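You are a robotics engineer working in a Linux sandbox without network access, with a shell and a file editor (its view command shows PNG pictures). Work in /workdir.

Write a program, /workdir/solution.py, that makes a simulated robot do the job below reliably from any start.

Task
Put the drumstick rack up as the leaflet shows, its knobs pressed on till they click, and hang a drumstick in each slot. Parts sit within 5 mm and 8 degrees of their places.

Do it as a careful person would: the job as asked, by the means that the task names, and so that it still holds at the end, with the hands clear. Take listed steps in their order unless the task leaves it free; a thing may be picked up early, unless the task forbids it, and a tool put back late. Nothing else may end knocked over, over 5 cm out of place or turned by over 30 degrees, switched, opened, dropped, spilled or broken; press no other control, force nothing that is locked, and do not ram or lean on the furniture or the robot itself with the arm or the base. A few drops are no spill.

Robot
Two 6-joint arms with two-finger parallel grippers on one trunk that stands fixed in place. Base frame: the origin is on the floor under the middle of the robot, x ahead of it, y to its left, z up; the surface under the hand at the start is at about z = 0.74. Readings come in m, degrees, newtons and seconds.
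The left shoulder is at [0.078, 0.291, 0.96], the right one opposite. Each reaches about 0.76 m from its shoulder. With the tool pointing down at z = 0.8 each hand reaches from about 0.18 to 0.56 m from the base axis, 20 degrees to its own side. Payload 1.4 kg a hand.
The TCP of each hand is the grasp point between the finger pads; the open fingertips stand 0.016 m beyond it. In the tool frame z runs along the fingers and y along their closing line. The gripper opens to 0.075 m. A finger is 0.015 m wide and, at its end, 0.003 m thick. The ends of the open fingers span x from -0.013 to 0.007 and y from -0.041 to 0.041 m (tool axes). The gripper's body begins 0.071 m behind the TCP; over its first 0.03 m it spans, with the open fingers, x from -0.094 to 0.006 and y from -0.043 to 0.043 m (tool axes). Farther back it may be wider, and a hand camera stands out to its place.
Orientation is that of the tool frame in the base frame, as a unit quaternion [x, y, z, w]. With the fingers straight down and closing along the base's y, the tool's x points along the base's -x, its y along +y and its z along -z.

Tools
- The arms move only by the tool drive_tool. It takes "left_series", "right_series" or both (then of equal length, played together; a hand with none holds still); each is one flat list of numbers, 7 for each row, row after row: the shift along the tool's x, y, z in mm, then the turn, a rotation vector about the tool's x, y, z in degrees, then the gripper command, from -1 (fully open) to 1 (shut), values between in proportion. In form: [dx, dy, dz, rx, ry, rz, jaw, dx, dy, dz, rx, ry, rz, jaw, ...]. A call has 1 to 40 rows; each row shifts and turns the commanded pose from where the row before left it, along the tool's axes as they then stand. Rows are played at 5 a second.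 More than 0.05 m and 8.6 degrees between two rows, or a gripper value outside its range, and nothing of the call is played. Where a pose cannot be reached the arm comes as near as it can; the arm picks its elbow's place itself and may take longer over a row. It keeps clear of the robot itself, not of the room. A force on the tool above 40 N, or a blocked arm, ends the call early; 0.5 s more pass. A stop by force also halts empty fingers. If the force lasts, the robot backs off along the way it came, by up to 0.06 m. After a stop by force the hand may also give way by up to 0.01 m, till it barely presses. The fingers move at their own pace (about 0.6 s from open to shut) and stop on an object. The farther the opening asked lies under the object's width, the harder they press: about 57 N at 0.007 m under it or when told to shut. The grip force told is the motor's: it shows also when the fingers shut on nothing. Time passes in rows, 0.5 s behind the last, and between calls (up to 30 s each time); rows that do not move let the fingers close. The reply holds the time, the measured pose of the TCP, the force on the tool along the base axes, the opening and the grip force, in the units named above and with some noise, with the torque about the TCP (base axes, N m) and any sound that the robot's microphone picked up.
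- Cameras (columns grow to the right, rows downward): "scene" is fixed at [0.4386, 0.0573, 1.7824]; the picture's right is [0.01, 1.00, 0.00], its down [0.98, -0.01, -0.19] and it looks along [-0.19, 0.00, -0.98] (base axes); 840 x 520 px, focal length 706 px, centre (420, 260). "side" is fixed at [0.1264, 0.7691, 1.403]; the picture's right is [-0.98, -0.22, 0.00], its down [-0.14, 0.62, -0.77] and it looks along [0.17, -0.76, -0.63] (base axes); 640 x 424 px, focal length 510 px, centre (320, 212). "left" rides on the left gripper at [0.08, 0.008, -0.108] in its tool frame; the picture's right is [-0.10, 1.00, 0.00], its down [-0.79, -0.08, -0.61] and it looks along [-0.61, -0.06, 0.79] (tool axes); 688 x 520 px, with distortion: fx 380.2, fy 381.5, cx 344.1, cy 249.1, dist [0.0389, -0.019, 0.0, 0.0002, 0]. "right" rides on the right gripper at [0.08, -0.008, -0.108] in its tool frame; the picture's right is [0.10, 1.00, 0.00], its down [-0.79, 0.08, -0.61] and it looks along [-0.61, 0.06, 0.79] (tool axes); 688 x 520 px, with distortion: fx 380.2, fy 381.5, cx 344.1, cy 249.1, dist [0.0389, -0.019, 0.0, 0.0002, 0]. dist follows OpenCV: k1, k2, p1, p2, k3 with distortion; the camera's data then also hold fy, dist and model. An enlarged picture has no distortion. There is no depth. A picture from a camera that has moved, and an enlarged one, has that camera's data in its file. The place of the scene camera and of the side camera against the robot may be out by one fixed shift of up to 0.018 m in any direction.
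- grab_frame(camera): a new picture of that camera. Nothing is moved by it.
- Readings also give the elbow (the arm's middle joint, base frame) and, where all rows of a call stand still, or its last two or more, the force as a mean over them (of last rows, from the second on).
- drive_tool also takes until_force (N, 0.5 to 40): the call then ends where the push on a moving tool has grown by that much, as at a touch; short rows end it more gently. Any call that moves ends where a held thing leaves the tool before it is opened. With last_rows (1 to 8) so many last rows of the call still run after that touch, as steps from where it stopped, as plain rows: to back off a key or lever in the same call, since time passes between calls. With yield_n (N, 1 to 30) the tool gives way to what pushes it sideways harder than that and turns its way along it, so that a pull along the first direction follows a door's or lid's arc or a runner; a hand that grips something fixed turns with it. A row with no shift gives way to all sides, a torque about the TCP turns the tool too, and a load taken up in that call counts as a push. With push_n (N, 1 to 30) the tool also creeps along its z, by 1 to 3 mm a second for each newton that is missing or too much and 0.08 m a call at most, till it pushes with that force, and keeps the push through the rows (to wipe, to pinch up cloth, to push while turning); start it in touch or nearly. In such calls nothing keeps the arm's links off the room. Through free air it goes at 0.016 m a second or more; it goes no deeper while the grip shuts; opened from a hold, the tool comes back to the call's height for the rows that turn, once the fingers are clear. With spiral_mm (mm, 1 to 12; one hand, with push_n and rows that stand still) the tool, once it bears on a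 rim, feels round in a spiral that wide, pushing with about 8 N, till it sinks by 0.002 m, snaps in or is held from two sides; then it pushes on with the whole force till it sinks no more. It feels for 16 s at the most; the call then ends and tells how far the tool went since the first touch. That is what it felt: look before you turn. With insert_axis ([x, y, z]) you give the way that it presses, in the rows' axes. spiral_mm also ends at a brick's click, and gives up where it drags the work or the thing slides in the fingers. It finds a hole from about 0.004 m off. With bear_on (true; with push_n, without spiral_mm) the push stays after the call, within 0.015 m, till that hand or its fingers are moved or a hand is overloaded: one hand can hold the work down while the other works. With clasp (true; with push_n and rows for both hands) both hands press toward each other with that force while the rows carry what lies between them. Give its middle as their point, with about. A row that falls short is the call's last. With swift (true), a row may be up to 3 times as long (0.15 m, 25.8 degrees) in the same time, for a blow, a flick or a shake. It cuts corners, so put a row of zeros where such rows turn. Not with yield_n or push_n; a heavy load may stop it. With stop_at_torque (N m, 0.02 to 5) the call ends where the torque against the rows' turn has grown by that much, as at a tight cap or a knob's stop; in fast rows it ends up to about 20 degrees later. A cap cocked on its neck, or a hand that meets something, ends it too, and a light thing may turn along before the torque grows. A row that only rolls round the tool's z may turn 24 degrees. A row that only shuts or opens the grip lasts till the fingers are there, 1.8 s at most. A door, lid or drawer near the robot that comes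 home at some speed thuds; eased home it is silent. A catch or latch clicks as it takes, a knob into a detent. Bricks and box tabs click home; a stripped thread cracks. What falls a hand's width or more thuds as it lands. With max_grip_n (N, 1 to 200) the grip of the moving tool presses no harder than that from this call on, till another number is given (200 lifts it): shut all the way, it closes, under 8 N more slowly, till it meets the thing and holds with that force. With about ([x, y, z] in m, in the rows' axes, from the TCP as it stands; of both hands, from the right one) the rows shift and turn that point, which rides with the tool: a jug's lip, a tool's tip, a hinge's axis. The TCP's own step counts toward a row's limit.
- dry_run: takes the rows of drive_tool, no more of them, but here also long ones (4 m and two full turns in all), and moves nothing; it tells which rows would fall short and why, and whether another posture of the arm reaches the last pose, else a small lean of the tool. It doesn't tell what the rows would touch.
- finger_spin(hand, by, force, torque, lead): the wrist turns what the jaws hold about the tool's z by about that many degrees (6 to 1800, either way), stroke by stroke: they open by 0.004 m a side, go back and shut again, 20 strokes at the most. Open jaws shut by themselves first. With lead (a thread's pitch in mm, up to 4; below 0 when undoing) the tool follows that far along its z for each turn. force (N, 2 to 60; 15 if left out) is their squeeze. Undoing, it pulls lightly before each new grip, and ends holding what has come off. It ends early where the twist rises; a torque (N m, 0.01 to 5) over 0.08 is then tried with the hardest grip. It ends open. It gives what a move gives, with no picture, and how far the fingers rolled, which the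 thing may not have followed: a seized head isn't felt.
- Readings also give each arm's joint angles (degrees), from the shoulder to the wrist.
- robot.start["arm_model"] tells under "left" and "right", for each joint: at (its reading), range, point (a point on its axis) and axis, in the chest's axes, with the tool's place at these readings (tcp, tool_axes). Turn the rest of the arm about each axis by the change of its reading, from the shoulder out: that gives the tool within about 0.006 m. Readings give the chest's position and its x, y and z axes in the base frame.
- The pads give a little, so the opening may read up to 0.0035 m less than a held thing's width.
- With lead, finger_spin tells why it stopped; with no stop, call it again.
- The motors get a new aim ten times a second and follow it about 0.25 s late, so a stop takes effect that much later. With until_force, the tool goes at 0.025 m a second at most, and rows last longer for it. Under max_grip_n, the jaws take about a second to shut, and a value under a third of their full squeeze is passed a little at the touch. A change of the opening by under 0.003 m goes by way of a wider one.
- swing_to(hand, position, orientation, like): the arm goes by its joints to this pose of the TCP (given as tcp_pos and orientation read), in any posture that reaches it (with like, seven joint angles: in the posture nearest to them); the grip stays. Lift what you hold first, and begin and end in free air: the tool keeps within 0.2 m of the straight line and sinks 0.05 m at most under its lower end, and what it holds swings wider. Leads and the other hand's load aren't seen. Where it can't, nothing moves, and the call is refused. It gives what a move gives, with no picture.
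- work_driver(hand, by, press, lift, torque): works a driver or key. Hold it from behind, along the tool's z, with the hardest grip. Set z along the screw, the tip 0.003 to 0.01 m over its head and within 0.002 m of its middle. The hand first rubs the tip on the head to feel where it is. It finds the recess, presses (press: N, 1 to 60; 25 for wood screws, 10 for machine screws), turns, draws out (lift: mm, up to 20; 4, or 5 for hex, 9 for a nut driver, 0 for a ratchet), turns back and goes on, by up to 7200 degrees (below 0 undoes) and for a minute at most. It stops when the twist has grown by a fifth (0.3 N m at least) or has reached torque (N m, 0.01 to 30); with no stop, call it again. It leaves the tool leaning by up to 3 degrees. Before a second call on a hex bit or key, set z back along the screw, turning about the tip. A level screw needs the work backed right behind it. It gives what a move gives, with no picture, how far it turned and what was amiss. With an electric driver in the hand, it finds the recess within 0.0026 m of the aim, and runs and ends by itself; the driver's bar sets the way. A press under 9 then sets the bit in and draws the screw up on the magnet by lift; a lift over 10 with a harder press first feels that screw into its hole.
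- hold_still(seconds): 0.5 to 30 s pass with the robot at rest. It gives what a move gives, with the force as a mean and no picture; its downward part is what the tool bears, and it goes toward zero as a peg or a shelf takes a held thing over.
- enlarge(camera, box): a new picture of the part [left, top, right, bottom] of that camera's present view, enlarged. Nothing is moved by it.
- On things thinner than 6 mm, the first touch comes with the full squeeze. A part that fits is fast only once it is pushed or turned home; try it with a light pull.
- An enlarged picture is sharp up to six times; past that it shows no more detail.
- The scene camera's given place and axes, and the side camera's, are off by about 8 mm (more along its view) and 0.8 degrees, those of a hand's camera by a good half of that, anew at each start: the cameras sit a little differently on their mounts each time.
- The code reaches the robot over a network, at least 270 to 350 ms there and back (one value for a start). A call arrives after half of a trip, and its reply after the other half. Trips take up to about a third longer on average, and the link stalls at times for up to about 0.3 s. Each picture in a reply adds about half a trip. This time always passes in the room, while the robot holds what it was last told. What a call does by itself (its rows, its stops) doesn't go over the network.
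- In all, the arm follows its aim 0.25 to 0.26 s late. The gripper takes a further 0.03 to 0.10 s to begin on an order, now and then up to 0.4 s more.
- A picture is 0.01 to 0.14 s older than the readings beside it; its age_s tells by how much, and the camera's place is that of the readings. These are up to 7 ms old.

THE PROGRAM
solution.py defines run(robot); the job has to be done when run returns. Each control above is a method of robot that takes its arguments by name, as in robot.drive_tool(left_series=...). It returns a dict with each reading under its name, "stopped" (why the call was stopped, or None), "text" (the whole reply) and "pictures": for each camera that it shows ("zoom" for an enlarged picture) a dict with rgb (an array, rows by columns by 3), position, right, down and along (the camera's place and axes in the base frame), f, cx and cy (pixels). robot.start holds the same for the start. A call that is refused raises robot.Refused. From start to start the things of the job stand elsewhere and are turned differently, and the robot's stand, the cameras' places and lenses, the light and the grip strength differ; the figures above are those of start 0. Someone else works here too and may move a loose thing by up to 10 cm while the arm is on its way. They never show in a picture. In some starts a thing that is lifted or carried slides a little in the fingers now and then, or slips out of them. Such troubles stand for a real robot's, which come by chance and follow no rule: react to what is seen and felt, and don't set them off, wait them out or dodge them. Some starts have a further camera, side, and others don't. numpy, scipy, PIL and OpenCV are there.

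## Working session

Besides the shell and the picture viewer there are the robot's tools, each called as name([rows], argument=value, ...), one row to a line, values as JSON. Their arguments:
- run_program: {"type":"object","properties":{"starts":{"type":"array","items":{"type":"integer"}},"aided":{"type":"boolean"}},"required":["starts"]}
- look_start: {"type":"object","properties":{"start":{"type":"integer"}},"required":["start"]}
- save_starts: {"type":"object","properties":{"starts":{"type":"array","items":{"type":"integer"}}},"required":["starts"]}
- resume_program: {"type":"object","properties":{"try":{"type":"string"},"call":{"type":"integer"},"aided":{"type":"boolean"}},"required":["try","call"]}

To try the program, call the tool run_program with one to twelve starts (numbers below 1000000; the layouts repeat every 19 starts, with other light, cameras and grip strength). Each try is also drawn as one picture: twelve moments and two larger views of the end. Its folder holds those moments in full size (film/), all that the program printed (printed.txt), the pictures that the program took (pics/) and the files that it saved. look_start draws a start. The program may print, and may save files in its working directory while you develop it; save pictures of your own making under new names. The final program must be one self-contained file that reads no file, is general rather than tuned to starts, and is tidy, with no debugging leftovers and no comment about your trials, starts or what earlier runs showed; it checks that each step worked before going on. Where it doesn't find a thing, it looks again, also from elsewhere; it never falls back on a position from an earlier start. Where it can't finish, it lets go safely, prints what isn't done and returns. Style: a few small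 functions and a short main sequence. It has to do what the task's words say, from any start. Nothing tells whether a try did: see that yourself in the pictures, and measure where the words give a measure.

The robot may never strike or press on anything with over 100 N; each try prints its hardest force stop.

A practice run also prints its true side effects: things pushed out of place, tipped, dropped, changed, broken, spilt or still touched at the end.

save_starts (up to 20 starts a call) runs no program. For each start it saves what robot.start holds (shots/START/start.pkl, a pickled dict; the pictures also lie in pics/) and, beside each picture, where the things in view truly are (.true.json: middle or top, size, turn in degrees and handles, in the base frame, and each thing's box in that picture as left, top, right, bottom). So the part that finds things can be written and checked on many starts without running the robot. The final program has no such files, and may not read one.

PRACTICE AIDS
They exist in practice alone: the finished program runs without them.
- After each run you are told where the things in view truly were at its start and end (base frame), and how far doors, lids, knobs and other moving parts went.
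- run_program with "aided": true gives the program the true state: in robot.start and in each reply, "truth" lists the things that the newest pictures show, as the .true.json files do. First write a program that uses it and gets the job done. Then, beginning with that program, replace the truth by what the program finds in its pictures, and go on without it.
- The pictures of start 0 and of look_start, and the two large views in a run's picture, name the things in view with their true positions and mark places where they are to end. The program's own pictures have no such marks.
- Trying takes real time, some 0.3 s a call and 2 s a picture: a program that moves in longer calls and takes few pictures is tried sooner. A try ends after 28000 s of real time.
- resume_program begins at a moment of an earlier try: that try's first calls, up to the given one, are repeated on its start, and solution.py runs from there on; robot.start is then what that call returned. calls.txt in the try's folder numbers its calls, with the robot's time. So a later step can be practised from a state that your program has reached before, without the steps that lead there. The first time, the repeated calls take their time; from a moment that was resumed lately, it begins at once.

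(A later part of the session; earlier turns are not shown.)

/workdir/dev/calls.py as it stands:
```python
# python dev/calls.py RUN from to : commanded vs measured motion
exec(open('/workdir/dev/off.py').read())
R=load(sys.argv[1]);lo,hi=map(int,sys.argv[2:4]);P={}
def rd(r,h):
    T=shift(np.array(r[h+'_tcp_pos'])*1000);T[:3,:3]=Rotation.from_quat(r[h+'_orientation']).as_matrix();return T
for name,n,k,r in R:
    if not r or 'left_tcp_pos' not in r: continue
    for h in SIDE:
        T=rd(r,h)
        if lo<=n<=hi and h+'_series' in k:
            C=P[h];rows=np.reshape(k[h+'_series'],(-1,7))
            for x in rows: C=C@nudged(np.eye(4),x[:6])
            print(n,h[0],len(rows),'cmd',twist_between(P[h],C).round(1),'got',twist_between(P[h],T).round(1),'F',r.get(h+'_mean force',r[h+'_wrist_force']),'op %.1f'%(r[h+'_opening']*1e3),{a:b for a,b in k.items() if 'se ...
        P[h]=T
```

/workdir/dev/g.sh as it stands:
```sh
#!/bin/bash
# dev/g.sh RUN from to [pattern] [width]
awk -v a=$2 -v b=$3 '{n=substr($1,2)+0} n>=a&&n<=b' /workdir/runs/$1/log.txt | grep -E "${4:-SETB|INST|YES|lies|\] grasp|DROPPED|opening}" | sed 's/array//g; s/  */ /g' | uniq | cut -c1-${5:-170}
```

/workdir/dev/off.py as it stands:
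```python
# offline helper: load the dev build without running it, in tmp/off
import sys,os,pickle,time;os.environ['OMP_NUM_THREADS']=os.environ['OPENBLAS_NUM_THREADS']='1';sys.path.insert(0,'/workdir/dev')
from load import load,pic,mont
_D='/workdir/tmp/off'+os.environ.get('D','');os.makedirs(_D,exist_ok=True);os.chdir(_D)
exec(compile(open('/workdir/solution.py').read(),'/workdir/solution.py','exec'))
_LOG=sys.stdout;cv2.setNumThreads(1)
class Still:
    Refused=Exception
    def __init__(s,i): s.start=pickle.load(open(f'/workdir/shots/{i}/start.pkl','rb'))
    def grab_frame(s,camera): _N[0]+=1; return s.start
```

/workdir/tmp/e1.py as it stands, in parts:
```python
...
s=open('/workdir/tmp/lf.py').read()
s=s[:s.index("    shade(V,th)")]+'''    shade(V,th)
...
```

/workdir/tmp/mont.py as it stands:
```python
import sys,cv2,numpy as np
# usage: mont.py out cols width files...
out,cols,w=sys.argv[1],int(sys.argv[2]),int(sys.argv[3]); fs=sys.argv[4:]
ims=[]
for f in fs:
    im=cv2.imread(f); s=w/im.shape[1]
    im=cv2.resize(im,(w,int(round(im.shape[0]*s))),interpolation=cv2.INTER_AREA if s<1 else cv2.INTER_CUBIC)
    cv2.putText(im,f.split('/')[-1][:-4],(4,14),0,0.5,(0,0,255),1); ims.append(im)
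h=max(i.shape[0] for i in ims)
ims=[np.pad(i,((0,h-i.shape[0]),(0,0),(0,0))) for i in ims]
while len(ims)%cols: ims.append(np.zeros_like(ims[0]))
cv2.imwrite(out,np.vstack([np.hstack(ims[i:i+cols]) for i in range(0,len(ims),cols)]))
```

```bash
cd /workdir/runs && python ../tmp/mont.py ../tmp/a.png 3 520 022_start150/v{121,128,231,263,264,277}.jpg; cd ..; cat > dev/l.sh <<'E'
#!/bin/bash
# dev/l.sh RUN from to: short log; only the last grasp line of each call
/workdir/dev/g.sh $1 $2 $3 'SETB|INST|YES|lies|\] grasp [0-9]|DROPPED|opening' 150 | tac | awk '$3!="grasp" || s[$1]++<1' | tac
E
chmod +x dev/l.sh; dev/l.sh 022_start151 82 175;echo; dev/l.sh 022_start152 69 283
```

```text
[94 303s] grasp 2.6658962032225504 ('right', 'post', ([ 305.89, -142.89, 784.88])) (([ 0., 0., 90.]), 12, 16, 0, -8, 8.5, 0, 0, 0)
[99 330s] lies post [(0.64, 98, 16), (0.44, 82, -164)] [-0.13 -0.06 0.12]
[99 330s] grasp 4.051732219882649 ('right', 'post', ([ 318.57, -234.75, 761.49])) (([ 0., 0., 99.]), 12, 16, 0, -5, 12.5, 0, 0, 0)
[105 371s] opening 11.0 [ 0.32 -0.04 2.93]
[117 398s] lies post [(0.8, 90, 90), (0.58, 91, -90)] [-1.25 -1.32 -1.43]
[117 398s] grasp 5.979443767673545 ('right', 'post', ([ 321.55, -234.01, 762.76])) (([ 0., 0., 99.]), 12, 16, 0, -8, 12.5, 0, 0, 0)
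[125 423s] opening 11.0 [ 0.13 -0.62 -0.17]
[153 474s] INSTALLED left post 0.1178164835005533 [-0.03 0.11 -0.01 -0.15 -0.07 -0. ]
[160 503s] lies post [(0.6, 90, -129), (0.58, 90, 51)] [-10.86 -13.6 7.49]
[160 503s] grasp 8.736 ('left', 'post', ([461.91, 80. , 764.71])) (([ 0., 0., 99.]), 12, 16, 0, -5, 12.5, 0, 0, 0)
[160 503s] SETBACK no clear way for the arm
[174 584s] lies post [(0.63, 90, -129), (0.48, 90, 51)] [ 0.35 -0.2 2.3 ]
[174 584s] SETBACK the post is not where it should be

[89 296s] grasp 12.84705882352941 ('right', 'post', ([ 337.89, -209.85, 771.26])) (([ 0., 0., 99.]), 12, 16, 0, -5, 8.5, 0, 0, 0)
[94 314s] lies post [(0.82, 90, 1), (0.61, 90, -179)] [-0.07 -0.2 0.16]
[94 314s] grasp 12.84705882352941 ('right', 'post', ([ 337.71, -210.48, 770.81])) (([ 0., 0., 99.]), 12, 16, 0, -5, 8.5, 0, 0, 0)
[100 332s] opening 11.1 [2.18 0.88 1.57]
[129 387s] INSTALLED left post 0.12706447733541124 [-0.11 -0.06 0.01 0.13 0.01 0. ]
[135 406s] lies post [(0.72, 98, 24), (0.53, 82, -156)] [ 0.06 -0.32 0.42]
[135 406s] grasp 4.023323759541534 ('left', 'post', ([319.07, 103.72, 761.99])) (([ 0., 0., 99.]), 12, 16, 0, -5, 12.5, 0, 0, 0)
[143 461s] opening 10.8 [ 1.21 -1.5 2.08]
[155 494s] lies post [(0.84, 90, -91), (0.72, 90, 89)] [-2.89 -0.38 -2.62]
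[155 494s] grasp 0 None None
[155 494s] SETBACK no post can be reached
[168 545s] lies post [(0.74, 90, -91), (0.7, 90, 89)] [-0.98 -9.66 -6.3 ]
[168 545s] grasp 2.4283862719639306 ('left', 'post', ([318.89, 100.13, 761.54])) (([ 0., 0., 99.]), 12, 16, 0, -5, 12.5, 0, 0, 0)
[174 572s] opening 10.8 [-2.47 2.78 1.18]
[175 574s] DROPPED post [318.26 24.42 801.71] [-0.02 -1. -0. ]
[177 577s] SETBACK the post slipped out of the fingers
[196 649s] lies post [(0.8, 90, -91), (0.71, 90, 89)] [-0.68 -0.39 -0.6 ]
[196 649s] grasp 4.02290737121743 ('left', 'post', ([318.88, 163.74, 762.28])) (([ 0., 0., 99.]), 12, 16, 0, -5, 12.5, 0, 0, 0)
[204 703s] opening 7.2 [ 0.13 0.73 -0.35]
[206 705s] strayed YES post 0.39 [ -0.61 -0.48 -2.46 -0.49 -16.61 1.7 ]
[217 737s] lies post [(0.84, 90, -89), (0.69, 90, 91)] [ 1.06 0.49 -3.51]
[217 737s] grasp 0 None None
[217 737s] SETBACK no post can be reached
[229 783s] lies post [(0.84, 90, -89), (0.66, 90, 91)] [-1.38 0.2 -1.2 ]
[229 783s] grasp 4.137401802151746 ('left', 'post', ([318.69, 159.26, 762.53])) (([ 0., 0., 99.]), 12, 16, 0, -5, 12.5, 0, 0, 0)
[234 804s] strayed YES post 0.51 [-2.65 -0.27 -0.52 0.43 0.02 0.02]
[236 809s] opening 10.8 [-0.65 1.78 1.12]
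[239 816s] DROPPED post [371.71 -28.29 861.23] [ 0.02 -0.66 0.75]
[241 820s] SETBACK the post slipped out of the fingers
[255 867s] lies post [(0.66, 87, 92), (0.58, 91, -88)] [-0.34 -0.1 -3.92]
[255 867s] grasp 0 None None
[255 867s] SETBACK no post can be reached
[268 943s] lies post [(0.66, 87, 92), (0.58, 91, -88)] [-0.54 -0.16 -3.6 ]
[268 943s] grasp 5.051333797730331 ('left', 'post', ([ 367.6 , -137.49, 755.36])) (([ 0., 0., 152.]), 8, 9, 180, 0, 14, 0, 0, 0)
[279 1005s] opening 14.1 [ 4.45 -2.7 8.28]
[279 1005s] SETBACK the fingers missed the post
```

View /workdir/tmp/a.png

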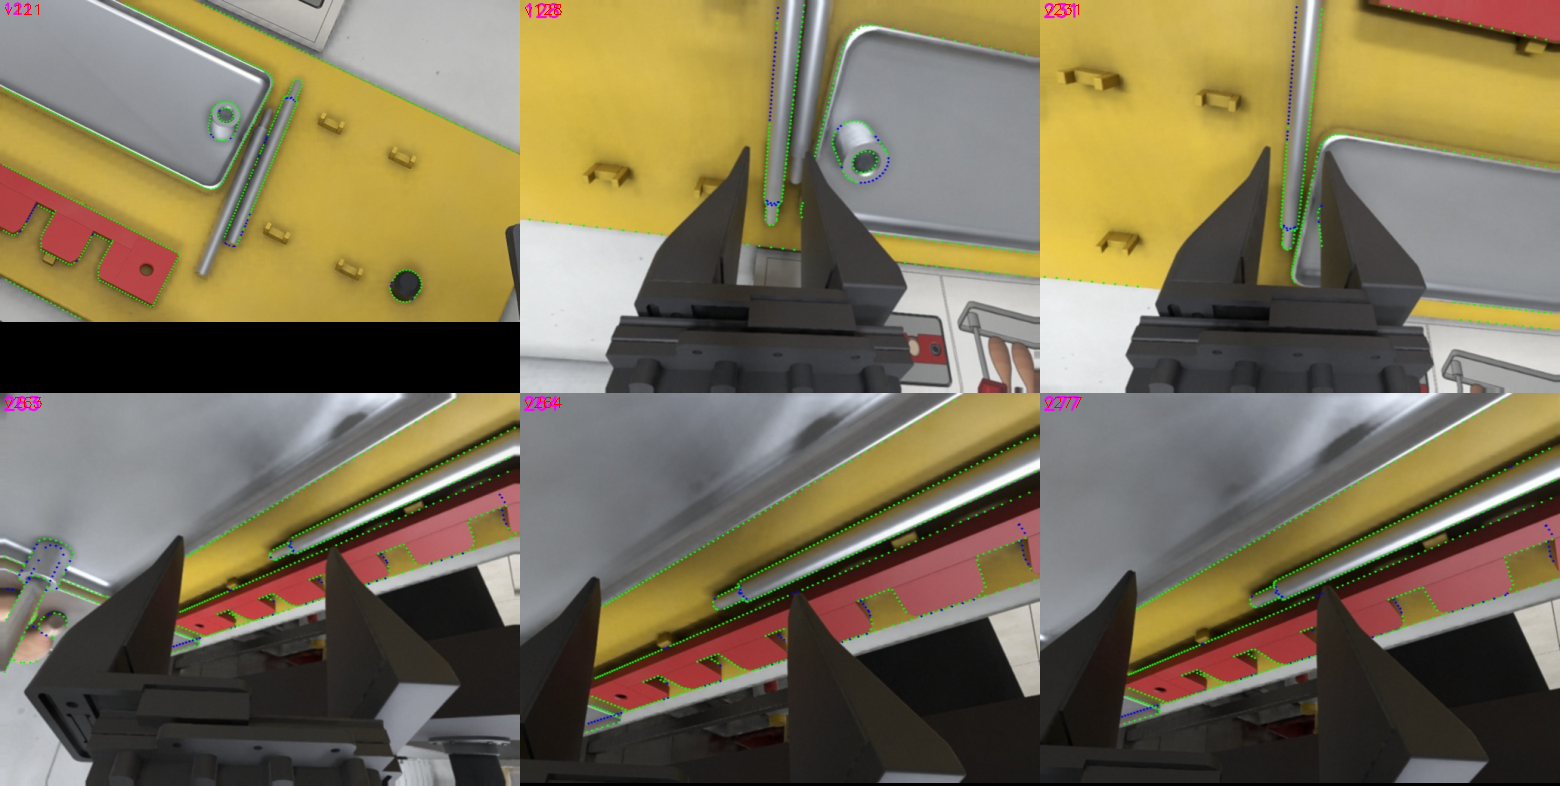

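```bash
cd /workdir; dev/l.sh 022_start155 72 357; echo; dev/l.sh 022_start158 70 215; echo; dev/g.sh 022_start159 184 301 'SETB|INST|YES|lies|guide|opening' 130;  dev/g.sh 022_start153 67 110 'SETB|YES|lies' 130; ls runs/022_start151/v1[5-7]* | xargs -n1 basename | tr '\n' ' '
```

```text
[84 269s] grasp 5.312347483141446 ('right', 'post', ([ 300.9 , -109.91, 786.25])) (([ 0., 0., 99.]), 12, 16, 0, 0, 8.5, 0, 0, 0)
[89 299s] lies post [(0.67, 99, 16), (0.47, 81, -164)] [-0.06 -0.01 0.08]
[89 299s] grasp 5.267769318634718 ('right', 'post', ([ 300.71, -109.74, 786.52])) (([ 0., 0., 99.]), 12, 16, 0, 0, 8.5, 0, 0, 0)
[95 325s] opening 11.1 [-0.26 -0.31 1.78]
[122 374s] INSTALLED left post 0.10359635606586208 [ 0.1 0.01 0.04 -0.03 0.11 0. ]
[128 390s] lies post [(0.73, 98, 18), (0.48, 82, -162)] [ 0.15 -0.1 0.02]
[128 390s] grasp 2.003070380339245 ('right', 'post', ([ 393.31, -195.82, 761.46])) (([ 0., 0., 99.]), 12, 16, 0, -5, 12.5, 0, 0, 0)
[135 432s] opening 11.1 [1.86 0.66 3.01]
[147 462s] lies post [(0.84, 90, -90), (0.63, 90, 90)] [-0.52 -0.62 0.5 ]
[147 462s] grasp 0 None None
[147 462s] SETBACK no post can be reached
[160 514s] lies post [(0.82, 90, -90), (0.61, 90, 90)] [ 1.3 -0.52 -1.15]
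[160 514s] grasp 2.028914380831943 ('right', 'post', ([ 319.68, -145.67, 761.84])) (([ 0., 0., 99.]), 12, 16, 0, -5, 12.5, 0, 0, 0)
[167 557s] opening 7.0 [-3.34 1.11 1.59]
[180 592s] lies post [(0.84, 90, 90), (0.65, 90, -90)] [-1.55 -0.98 -1.41]
[180 592s] grasp 4.528208098458949 ('right', 'post', ([ 317.98, -146.74, 762.89])) (([ 0., 0., 99.]), 12, 16, 0, -20, 12.5, 0, 0, 0)
[188 616s] SETBACK something is in the hand's way
[202 668s] lies post [(0.83, 90, 90), (0.61, 90, -90)] [ 0.72 -0.61 0.57]
[202 668s] grasp 2.028223175304178 ('right', 'post', ([319.68, -85.77, 761.8 ])) (([ 0., 0., 99.]), 12, 16, 0, -5, 12.5, 0, 0, 0)
[211 721s] opening 7.0 [-1.64 2.4 0.35]
[224 752s] lies post [(0.76, 90, 90), (0.59, 90, -90)] [-0.61 0.24 -0.55]
[224 752s] grasp 1.8783799940818415 ('right', 'post', ([318.81, -84.1 , 761.04])) (([ 0., 0., 99.]), 12, 16, 0, -11, 12.5, 0, 0, 0)
[232 776s] opening 11.1 [-1.44 -3.31 1.81]
[235 785s] DROPPED post [317.37 -41.06 820.68] [0.25 0.9 0.35]
[237 789s] SETBACK the post slipped out of the fingers
[251 834s] lies post [(0.77, 90, 74), (0.62, 90, -106)] [-0.69 0.16 -0.71]
[251 834s] grasp 2.0187026862184805 ('right', 'post', ([ 419.09, -355.92, 761.89])) (([ 0., 0., 99.]), 12, 16, 0, -5, 12.5, 0, 0, 0)
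[258 878s] opening 11.1 [0.69 0.17 1.68]
[270 906s] lies post [(0.8, 90, 90), (0.66, 90, -90)] [-0.69 0.01 0.45]
[270 906s] grasp 0 None None
[270 906s] SETBACK no post can be reached
[283 955s] lies post [(0.8, 90, 90), (0.62, 90, -90)] [ 1.41 -0.26 -1.11]
[283 955s] grasp 1.611132774480893 ('right', 'post', ([ 394.05, -355.84, 761.93])) (([ 0., 0., 99.]), 12, 16, 0, -5, 12.5, 0, 0, 0)
[291 994s] opening 7.0 [-0.05 -0.13 -0.48]
[304 1020s] lies post [(0.77, 90, 90), (0.63, 90, -90)] [-0.62 -0.4 0.52]
[304 1020s] grasp 0 None None
[304 1020s] SETBACK no post can be reached
[317 1068s] lies post [(0.78, 90, 90), (0.63, 90, -90)] [ 1.57 -0.67 -1.24]
[317 1068s] grasp 1.1931072498480353 ('left', 'post', ([319.44, 14.29, 761.92])) (([ 0., 0., 99.]), 12, 16, 0, 0, 12.5, 0, 0, 0)
[325 1108s] opening 6.8 [-1.17 -0.16 -0.25]
[339 1146s] lies post [(0.84, 90, -91), (0.65, 90, 89)] [-1.29 -0.72 -0.95]
[339 1146s] grasp 1.8184846897307563 ('right', 'post', ([327.15, 12.72, 762.87])) (([ 0., 0., 60.]), 12, 16, 180, 28, 12.5, 0, 0, 0)
[341 1164s] strayed YES post 0.06 [-2.45 -0.14 -1.67 0.51 0.01 -0.04]
[349 1178s] opening 10.7 [-1.24 -4.29 18.98]
[352 1193s] DROPPED post [308.88 -82.03 814.38] [-0.82 -0.5 0.28]
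[354 1197s] SETBACK the post slipped out of the fingers

[93 326s] lies post [(0.56, 97, 30), (0.39, 83, -150)] [-0.63 -0.06 0.03]
[93 326s] grasp 4.509212892922894 ('left', 'post', ([ 276.24, -111.1 , 779.5 ])) (([ 0., 0., 60.]), 12, 16, 180, 28, 12.5, 0, 0, 0)
[103 364s] opening 10.9 [-0.02 1. -0.26]
[129 410s] SETBACK something is in the hand's way
[142 471s] grasp 4.063126228835861 ('right', 'post', ([ 186.18, -222.31, 759.88])) (([ 0., 0., 99.]), 12, 16, 0, -5, 12.5, 0, 0, 0)
[148 500s] lies post [(0.75, 90, 45), (0.61, 90, -135)] [0.23 0.25 0.01]
[148 500s] grasp 4.122790950992652 ('right', 'post', ([ 183.74, -223.13, 759.77])) (([ 0., 0., 99.]), 12, 16, 0, -5, 12.5, 0, 0, 0)
[155 526s] opening 10.9 [0.18 0.88 0.31]
[181 575s] INSTALLED left post 0.29777192316926293 [ 0.14 -0.25 -0.1 0.12 0.24 0. ]
[187 595s] lies post [(0.51, 93, -87), (0.5, 90, 90)] [ 8.42 12.6 -25.74]
[187 595s] grasp 0 None None
[187 595s] SETBACK no post can be reached
[205 708s] SETBACK no loose post is to be seen

[209 736s] lies post [(0.8, 83, -115), (0.6, 97, 65)] [ 0.16 0.19 -0.11]
[216 766s] opening 10.9 [ 0.77 -1.5 1.31]
[230 803s] guide [ 0. 0. 39.] [ 0.07 0.22 -0.36 0.03 -0.01 0.03] F [-0.47 0.28 0.79]
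[233 806s] guide [ 0. 0. 32.5] [-0.35 -0.29 -0.14 -0.1 0.17 0.14] F [ 0.21 -0.02 0.91]
[234 808s] guide [ 0. 0. 24.] [ 0.01 -0.02 -1.16 0.06 0.24 0.08] F [-1.1 0.71 0.53]
[236 812s] guide [0. 0. 9.] [ 0.95 -5.8 8.08 -1.37 -1.13 -1.18] F [-1.5 3.13 8.76]
[238 815s] guide [ 0. 0. 32.5] [ 0.46 4.02 -5.25 0.97 0.78 0.96] F [ 0.47 -1.74 -2.79]
[238 815s] SETBACK something is in the hand's way
[243 832s] SETBACK the post cannot be brought to its place in this grip
[260 889s] guide [ 0. 0. 39.] [-0.15 -0.22 -0.26 -0.02 0.2 -0.11] F [-2.5 1.24 -1.27]
[266 897s] guide [ 0. 0. 32.5] [ 0.49 0.07 0.43 -0.18 -0. 0.1 ] F [ 0.64 -0.01 0.21]
[267 898s] guide [ 0. 0. 24.] [-0.39 0.66 0.99 -0. -0.05 0.04] F [0.32 0.07 1.07]
[269 902s] guide [0. 0. 9.] [ 1.48 -6.71 8.29 -1.81 -1.2 -1.22] F [-3.11 3.47 7.99]
[270 904s] guide [ 0. 0. 32.5] [ 1.29 4.12 -12.44 1.88 0.25 0.7 ] F [ 1.86 -5.11 -5.67]
[270 904s] SETBACK something is in the hand's way
[287 952s] guide [ 0. 0. 39.] [ 0.55 -0.24 0.94 -0.14 -0.22 -0.22] F [-2.43 1.02 0.16]
[290 954s] guide [ 0. 0. 32.5] [-0.45 0.04 0.75 -0.05 0.01 -0.27] F [-0.54 0.32 -1.01]
[291 956s] guide [ 0. 0. 24.] [-0.55 -0.06 1.96 0.08 -0.01 -0.16] F [ 0.53 -0.3 0.87]
[293 960s] guide [0. 0. 9.] [ 0.22 -6.09 7.67 -1.74 -0.68 -1.3 ] F [-2.04 4.06 9.1 ]
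[295 964s] guide [ 0. 0. 32.5] [ 0.56 5.57 -3.27 0.84 0.61 1.12] F [ 2.66 -2.87 -2.87]
[295 964s] SETBACK something is in the hand's way
[297 972s] reply drive_tool {'stopped': "stopped in row 6 (left hand): the force on the tool changed by as much as was asked; the 
[80 274s] lies post [(0.89, 90, 8), (0.69, 90, -172)] [ 0.14 -0.01 0.07]
[99 345s] lies post [(0.84, 90, -45), (0.65, 90, 135)] [0.11 0.04 0.2 ]
v152.jpg v153.jpg v156.jpg v159.jpg v160.jpg v165.jpg v167.jpg v169.jpg v171.jpg v173.jpg v174.jpg v177.jpg v179.jpg 
```

```bash
cd /workdir; python dev/calls.py 022_start159 233 240 | cut -c1-150; dev/g.sh 022_start159 225 234 'err' 190 | tail -2; dev/g.sh 022_start159 209 209 '\] grasp' | tail -1;  python dev/calls.py 022_start158 124 131 | cut -c1-150;  dev/g.sh 022_start158 118 140 'guide|err.*GRIP' 190| tail -9; cd runs;  python ../tmp/mont.py ../tmp/a.png 3 520 022_start151/v{156,160,174}.jpg $(ls 022_start159/v23[0-9].jpg 022_start159/v22[89].jpg | tail -3)
```

```text
233 l 4 cmd [-0.3 -0.4 -5.9  0.   0.1 -0. ] got [-0.2 -0.3 -6.4 -0.1  0.2  0.1] F [0.21, -0.02, 0.91] op 10.9 {'until_force': 14} 
234 l 4 cmd [-0.1  0.1 -8.5  0.1 -0.2 -0.1] got [ 0.4 -0.1 -9.6  0.2  0.1 -0.1] F [-1.1, 0.71, 0.53] op 10.9 {'until_force': 14} 
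235 l 6 cmd [ -0.7   0.1 -14.   -0.1  -0.2  -0.1] got [-0.9 -2.3 -5.3 -1.4 -1.  -1.3] F [-4.1, 3.72, 6.69] op 10.9 {'until_force': 14} 
236 l 5 cmd [ 0.2  2.4 -8.7  1.3  0.8  1.2] got [-0.9 -0.7 -0.8 -0.  -0.4  0. ] F [-1.5, 3.13, 8.76] op 10.9 {'until_force': 14} 
237 l 6 cmd [ 1.4  3.2 15.8  1.3  1.2  1.2] got [2.7 4.2 4.9 3.  1.3 2.6] F [0.58, -3.61, -4.21] op 10.9 {'until_force': 14} 
238 l 5 cmd [-1.4 -1.  10.8 -1.7 -0.1 -1.4] got [ 0.6  1.1  5.7 -0.7  0.7 -0.4] F [0.47, -1.74, -2.79] op 10.9 {'until_force': 14} 
239 l 7 cmd [ 0.4  0.4 45.3 -0.  -0.  -0. ] got [ 0.3  1.5 44.2  0.1  0.4  0.1] F [-0.2, -1.1, -4.1] op 10.9 {'until_force': 15} 
240 r 24 cmd [-207.3 -324.5  203.3  -40.    28.9  -36. ] got [-205.2 -324.5  200.3  -39.3   29.   -35.7] F [0.5, 0.7, -3.5] op 75.0 {} 
[228 797s] err bar[-1.8, -1.8, 1.9] post[-2.1, -0.9, 1.7] yaw -80.0 tilt 0 (est 0) post[-0.7, -0.6, 20.7] yaw 147.0 tilt 179 (est 1) drum[-2.8, -1.4, 2.1] drum[-2.9, -1.5, 2.0] drum[-2.8, -1
[232 803s] err bar[-1.8, -1.8, 1.9] post[-2.1, -1.0, 1.7] yaw -80.0 tilt 0 (est 0) post[-1.0, -0.4, 20.0] yaw 147.0 tilt 180 (est 0) drum[-2.8, -1.4, 2.1] drum[-2.9, -1.5, 2.0] drum[-2.8, -1
[209 736s] grasp 12.451764705882352 ('left', 'post', ([404.53, 28.99, 766.18])) (([ 0., 0., 99.]), 12, 16, 0, -11, 8.5, 0, 0, 0)
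124 l 4 cmd [ 0.5 -0.7 -8.7 -0.1  0.   0.1] got [ 1.1 -0.4 -4.7  0.9 -0.3 -0.5] F [-2.58, 1.12, 4.38] op 10.9 {'until_force': 14} 
125 l 4 cmd [-0.6 -0.3 -4.  -0.9  0.3  0.6] got [ 0.4 -0.2 -0.4  0.2  0.2  0.2] F [-3.96, -0.77, 5.24] op 10.9 {'until_force': 14} 
126 l 4 cmd [-1.  -0.1 -3.6 -1.2  0.2  0.4] got [ 0.1 -0.1 -0.3  0.  -0.2  0.1] F [-2.91, -3.53, 4.75] op 10.9 {'until_force': 14} 
127 l 4 cmd [-1.1  0.  -3.3 -1.2  0.3  0.2] got [-0.3  0.1 -1.  -0.5 -0.2 -0. ] F [-3.19, -3.44, 6.7] op 10.9 {'until_force': 14} 
128 l 5 cmd [-0.7 -0.1 12.7 -0.8  0.6  0.3] got [-0.9  0.2  2.5 -3.7  0.8  1.6] F [1.46, -0.43, -3.66] op 10.9 {'until_force': 14} 
129 l 7 cmd [ 0.2 -0.3 10.2  2.9 -0.2 -1.3] got [-2.2 -0.9  5.2  1.1  1.1 -0.9] F [0.26, 0.13, -3.01] op 10.9 {'until_force': 14} 
130 l 7 cmd [ 0.3 -0.1 45.   0.   0.   0. ] got [ 0.3 -0.4 44.6  0.1 -0.3  0.1] F [0.7, -2.2, -2.5] op 10.9 {'until_force': 15} 
131 r 21 cmd [-150.1 -386.5  112.   -32.8   12.1  -68.8] got [-147.6 -389.5  107.3  -32.    11.9  -68.3] F [1.8, -1.7, 2.0] op 74.9 {} 
[118 390s] err pan[-2.5, 0.1, -0.4] bar[-2.9, -0.1, 0.3] post[-2.2, 0.7, -0.3] yaw 15.0 tilt 1 (est 1) drum[-4.0, -0.2, 0.1] drum[-2.9, -0.3, -0.0] drum[-2.9, -0.3, -0.5] drum[-2.9, 0.3, -1.
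[123 399s] guide [ 0. 0. 32.5] [-0.57 0.79 0.21 0.08 -0.03 -0.11] F [ 0.57 -1.26 -2.15]
[127 405s] guide [ 0. 0. 24.] [ 1.48 0.97 2.44 0.76 -0.53 -0.3 ] F [-3.19 -3.44 6.7 ]
[127 405s] guide [ 0. 0. 32.5] [ 1.48 0.97 -6.06 0.76 -0.53 -0.3 ] F [-3.19 -3.44 6.7 ]
[129 410s] guide [-0. 0. 39.] [-4.17 -2.49 -5.22 -1.72 1.36 0.5 ] F [ 0.26 0.13 -3.01]
[132 418s] err bar[-2.8, 0.2, 0.3] post[-2.2, 0.9, 0.1] yaw 14.0 tilt 1 (est 2) drum[-2.9, -0.3, -0.5] drum[-3.7, 0.6, -0.7] GRIP [-1.9, 0.2, -1.4, -0.0, -0.0, -0.1]
[134 425s] err bar[-2.7, 0.1, -0.0] GRIP [-1.9, 0.2, -1.4, -0.0, -0.0, -0.1]
[137 461s] err post[-1.8, 0.4, -0.5] yaw -43.0 tilt 88 (est 88) bar[-2.8, -0.0, 0.2] GRIP [-2.1, 0.2, -1.2, -0.0, 0.6, -0.1]
```

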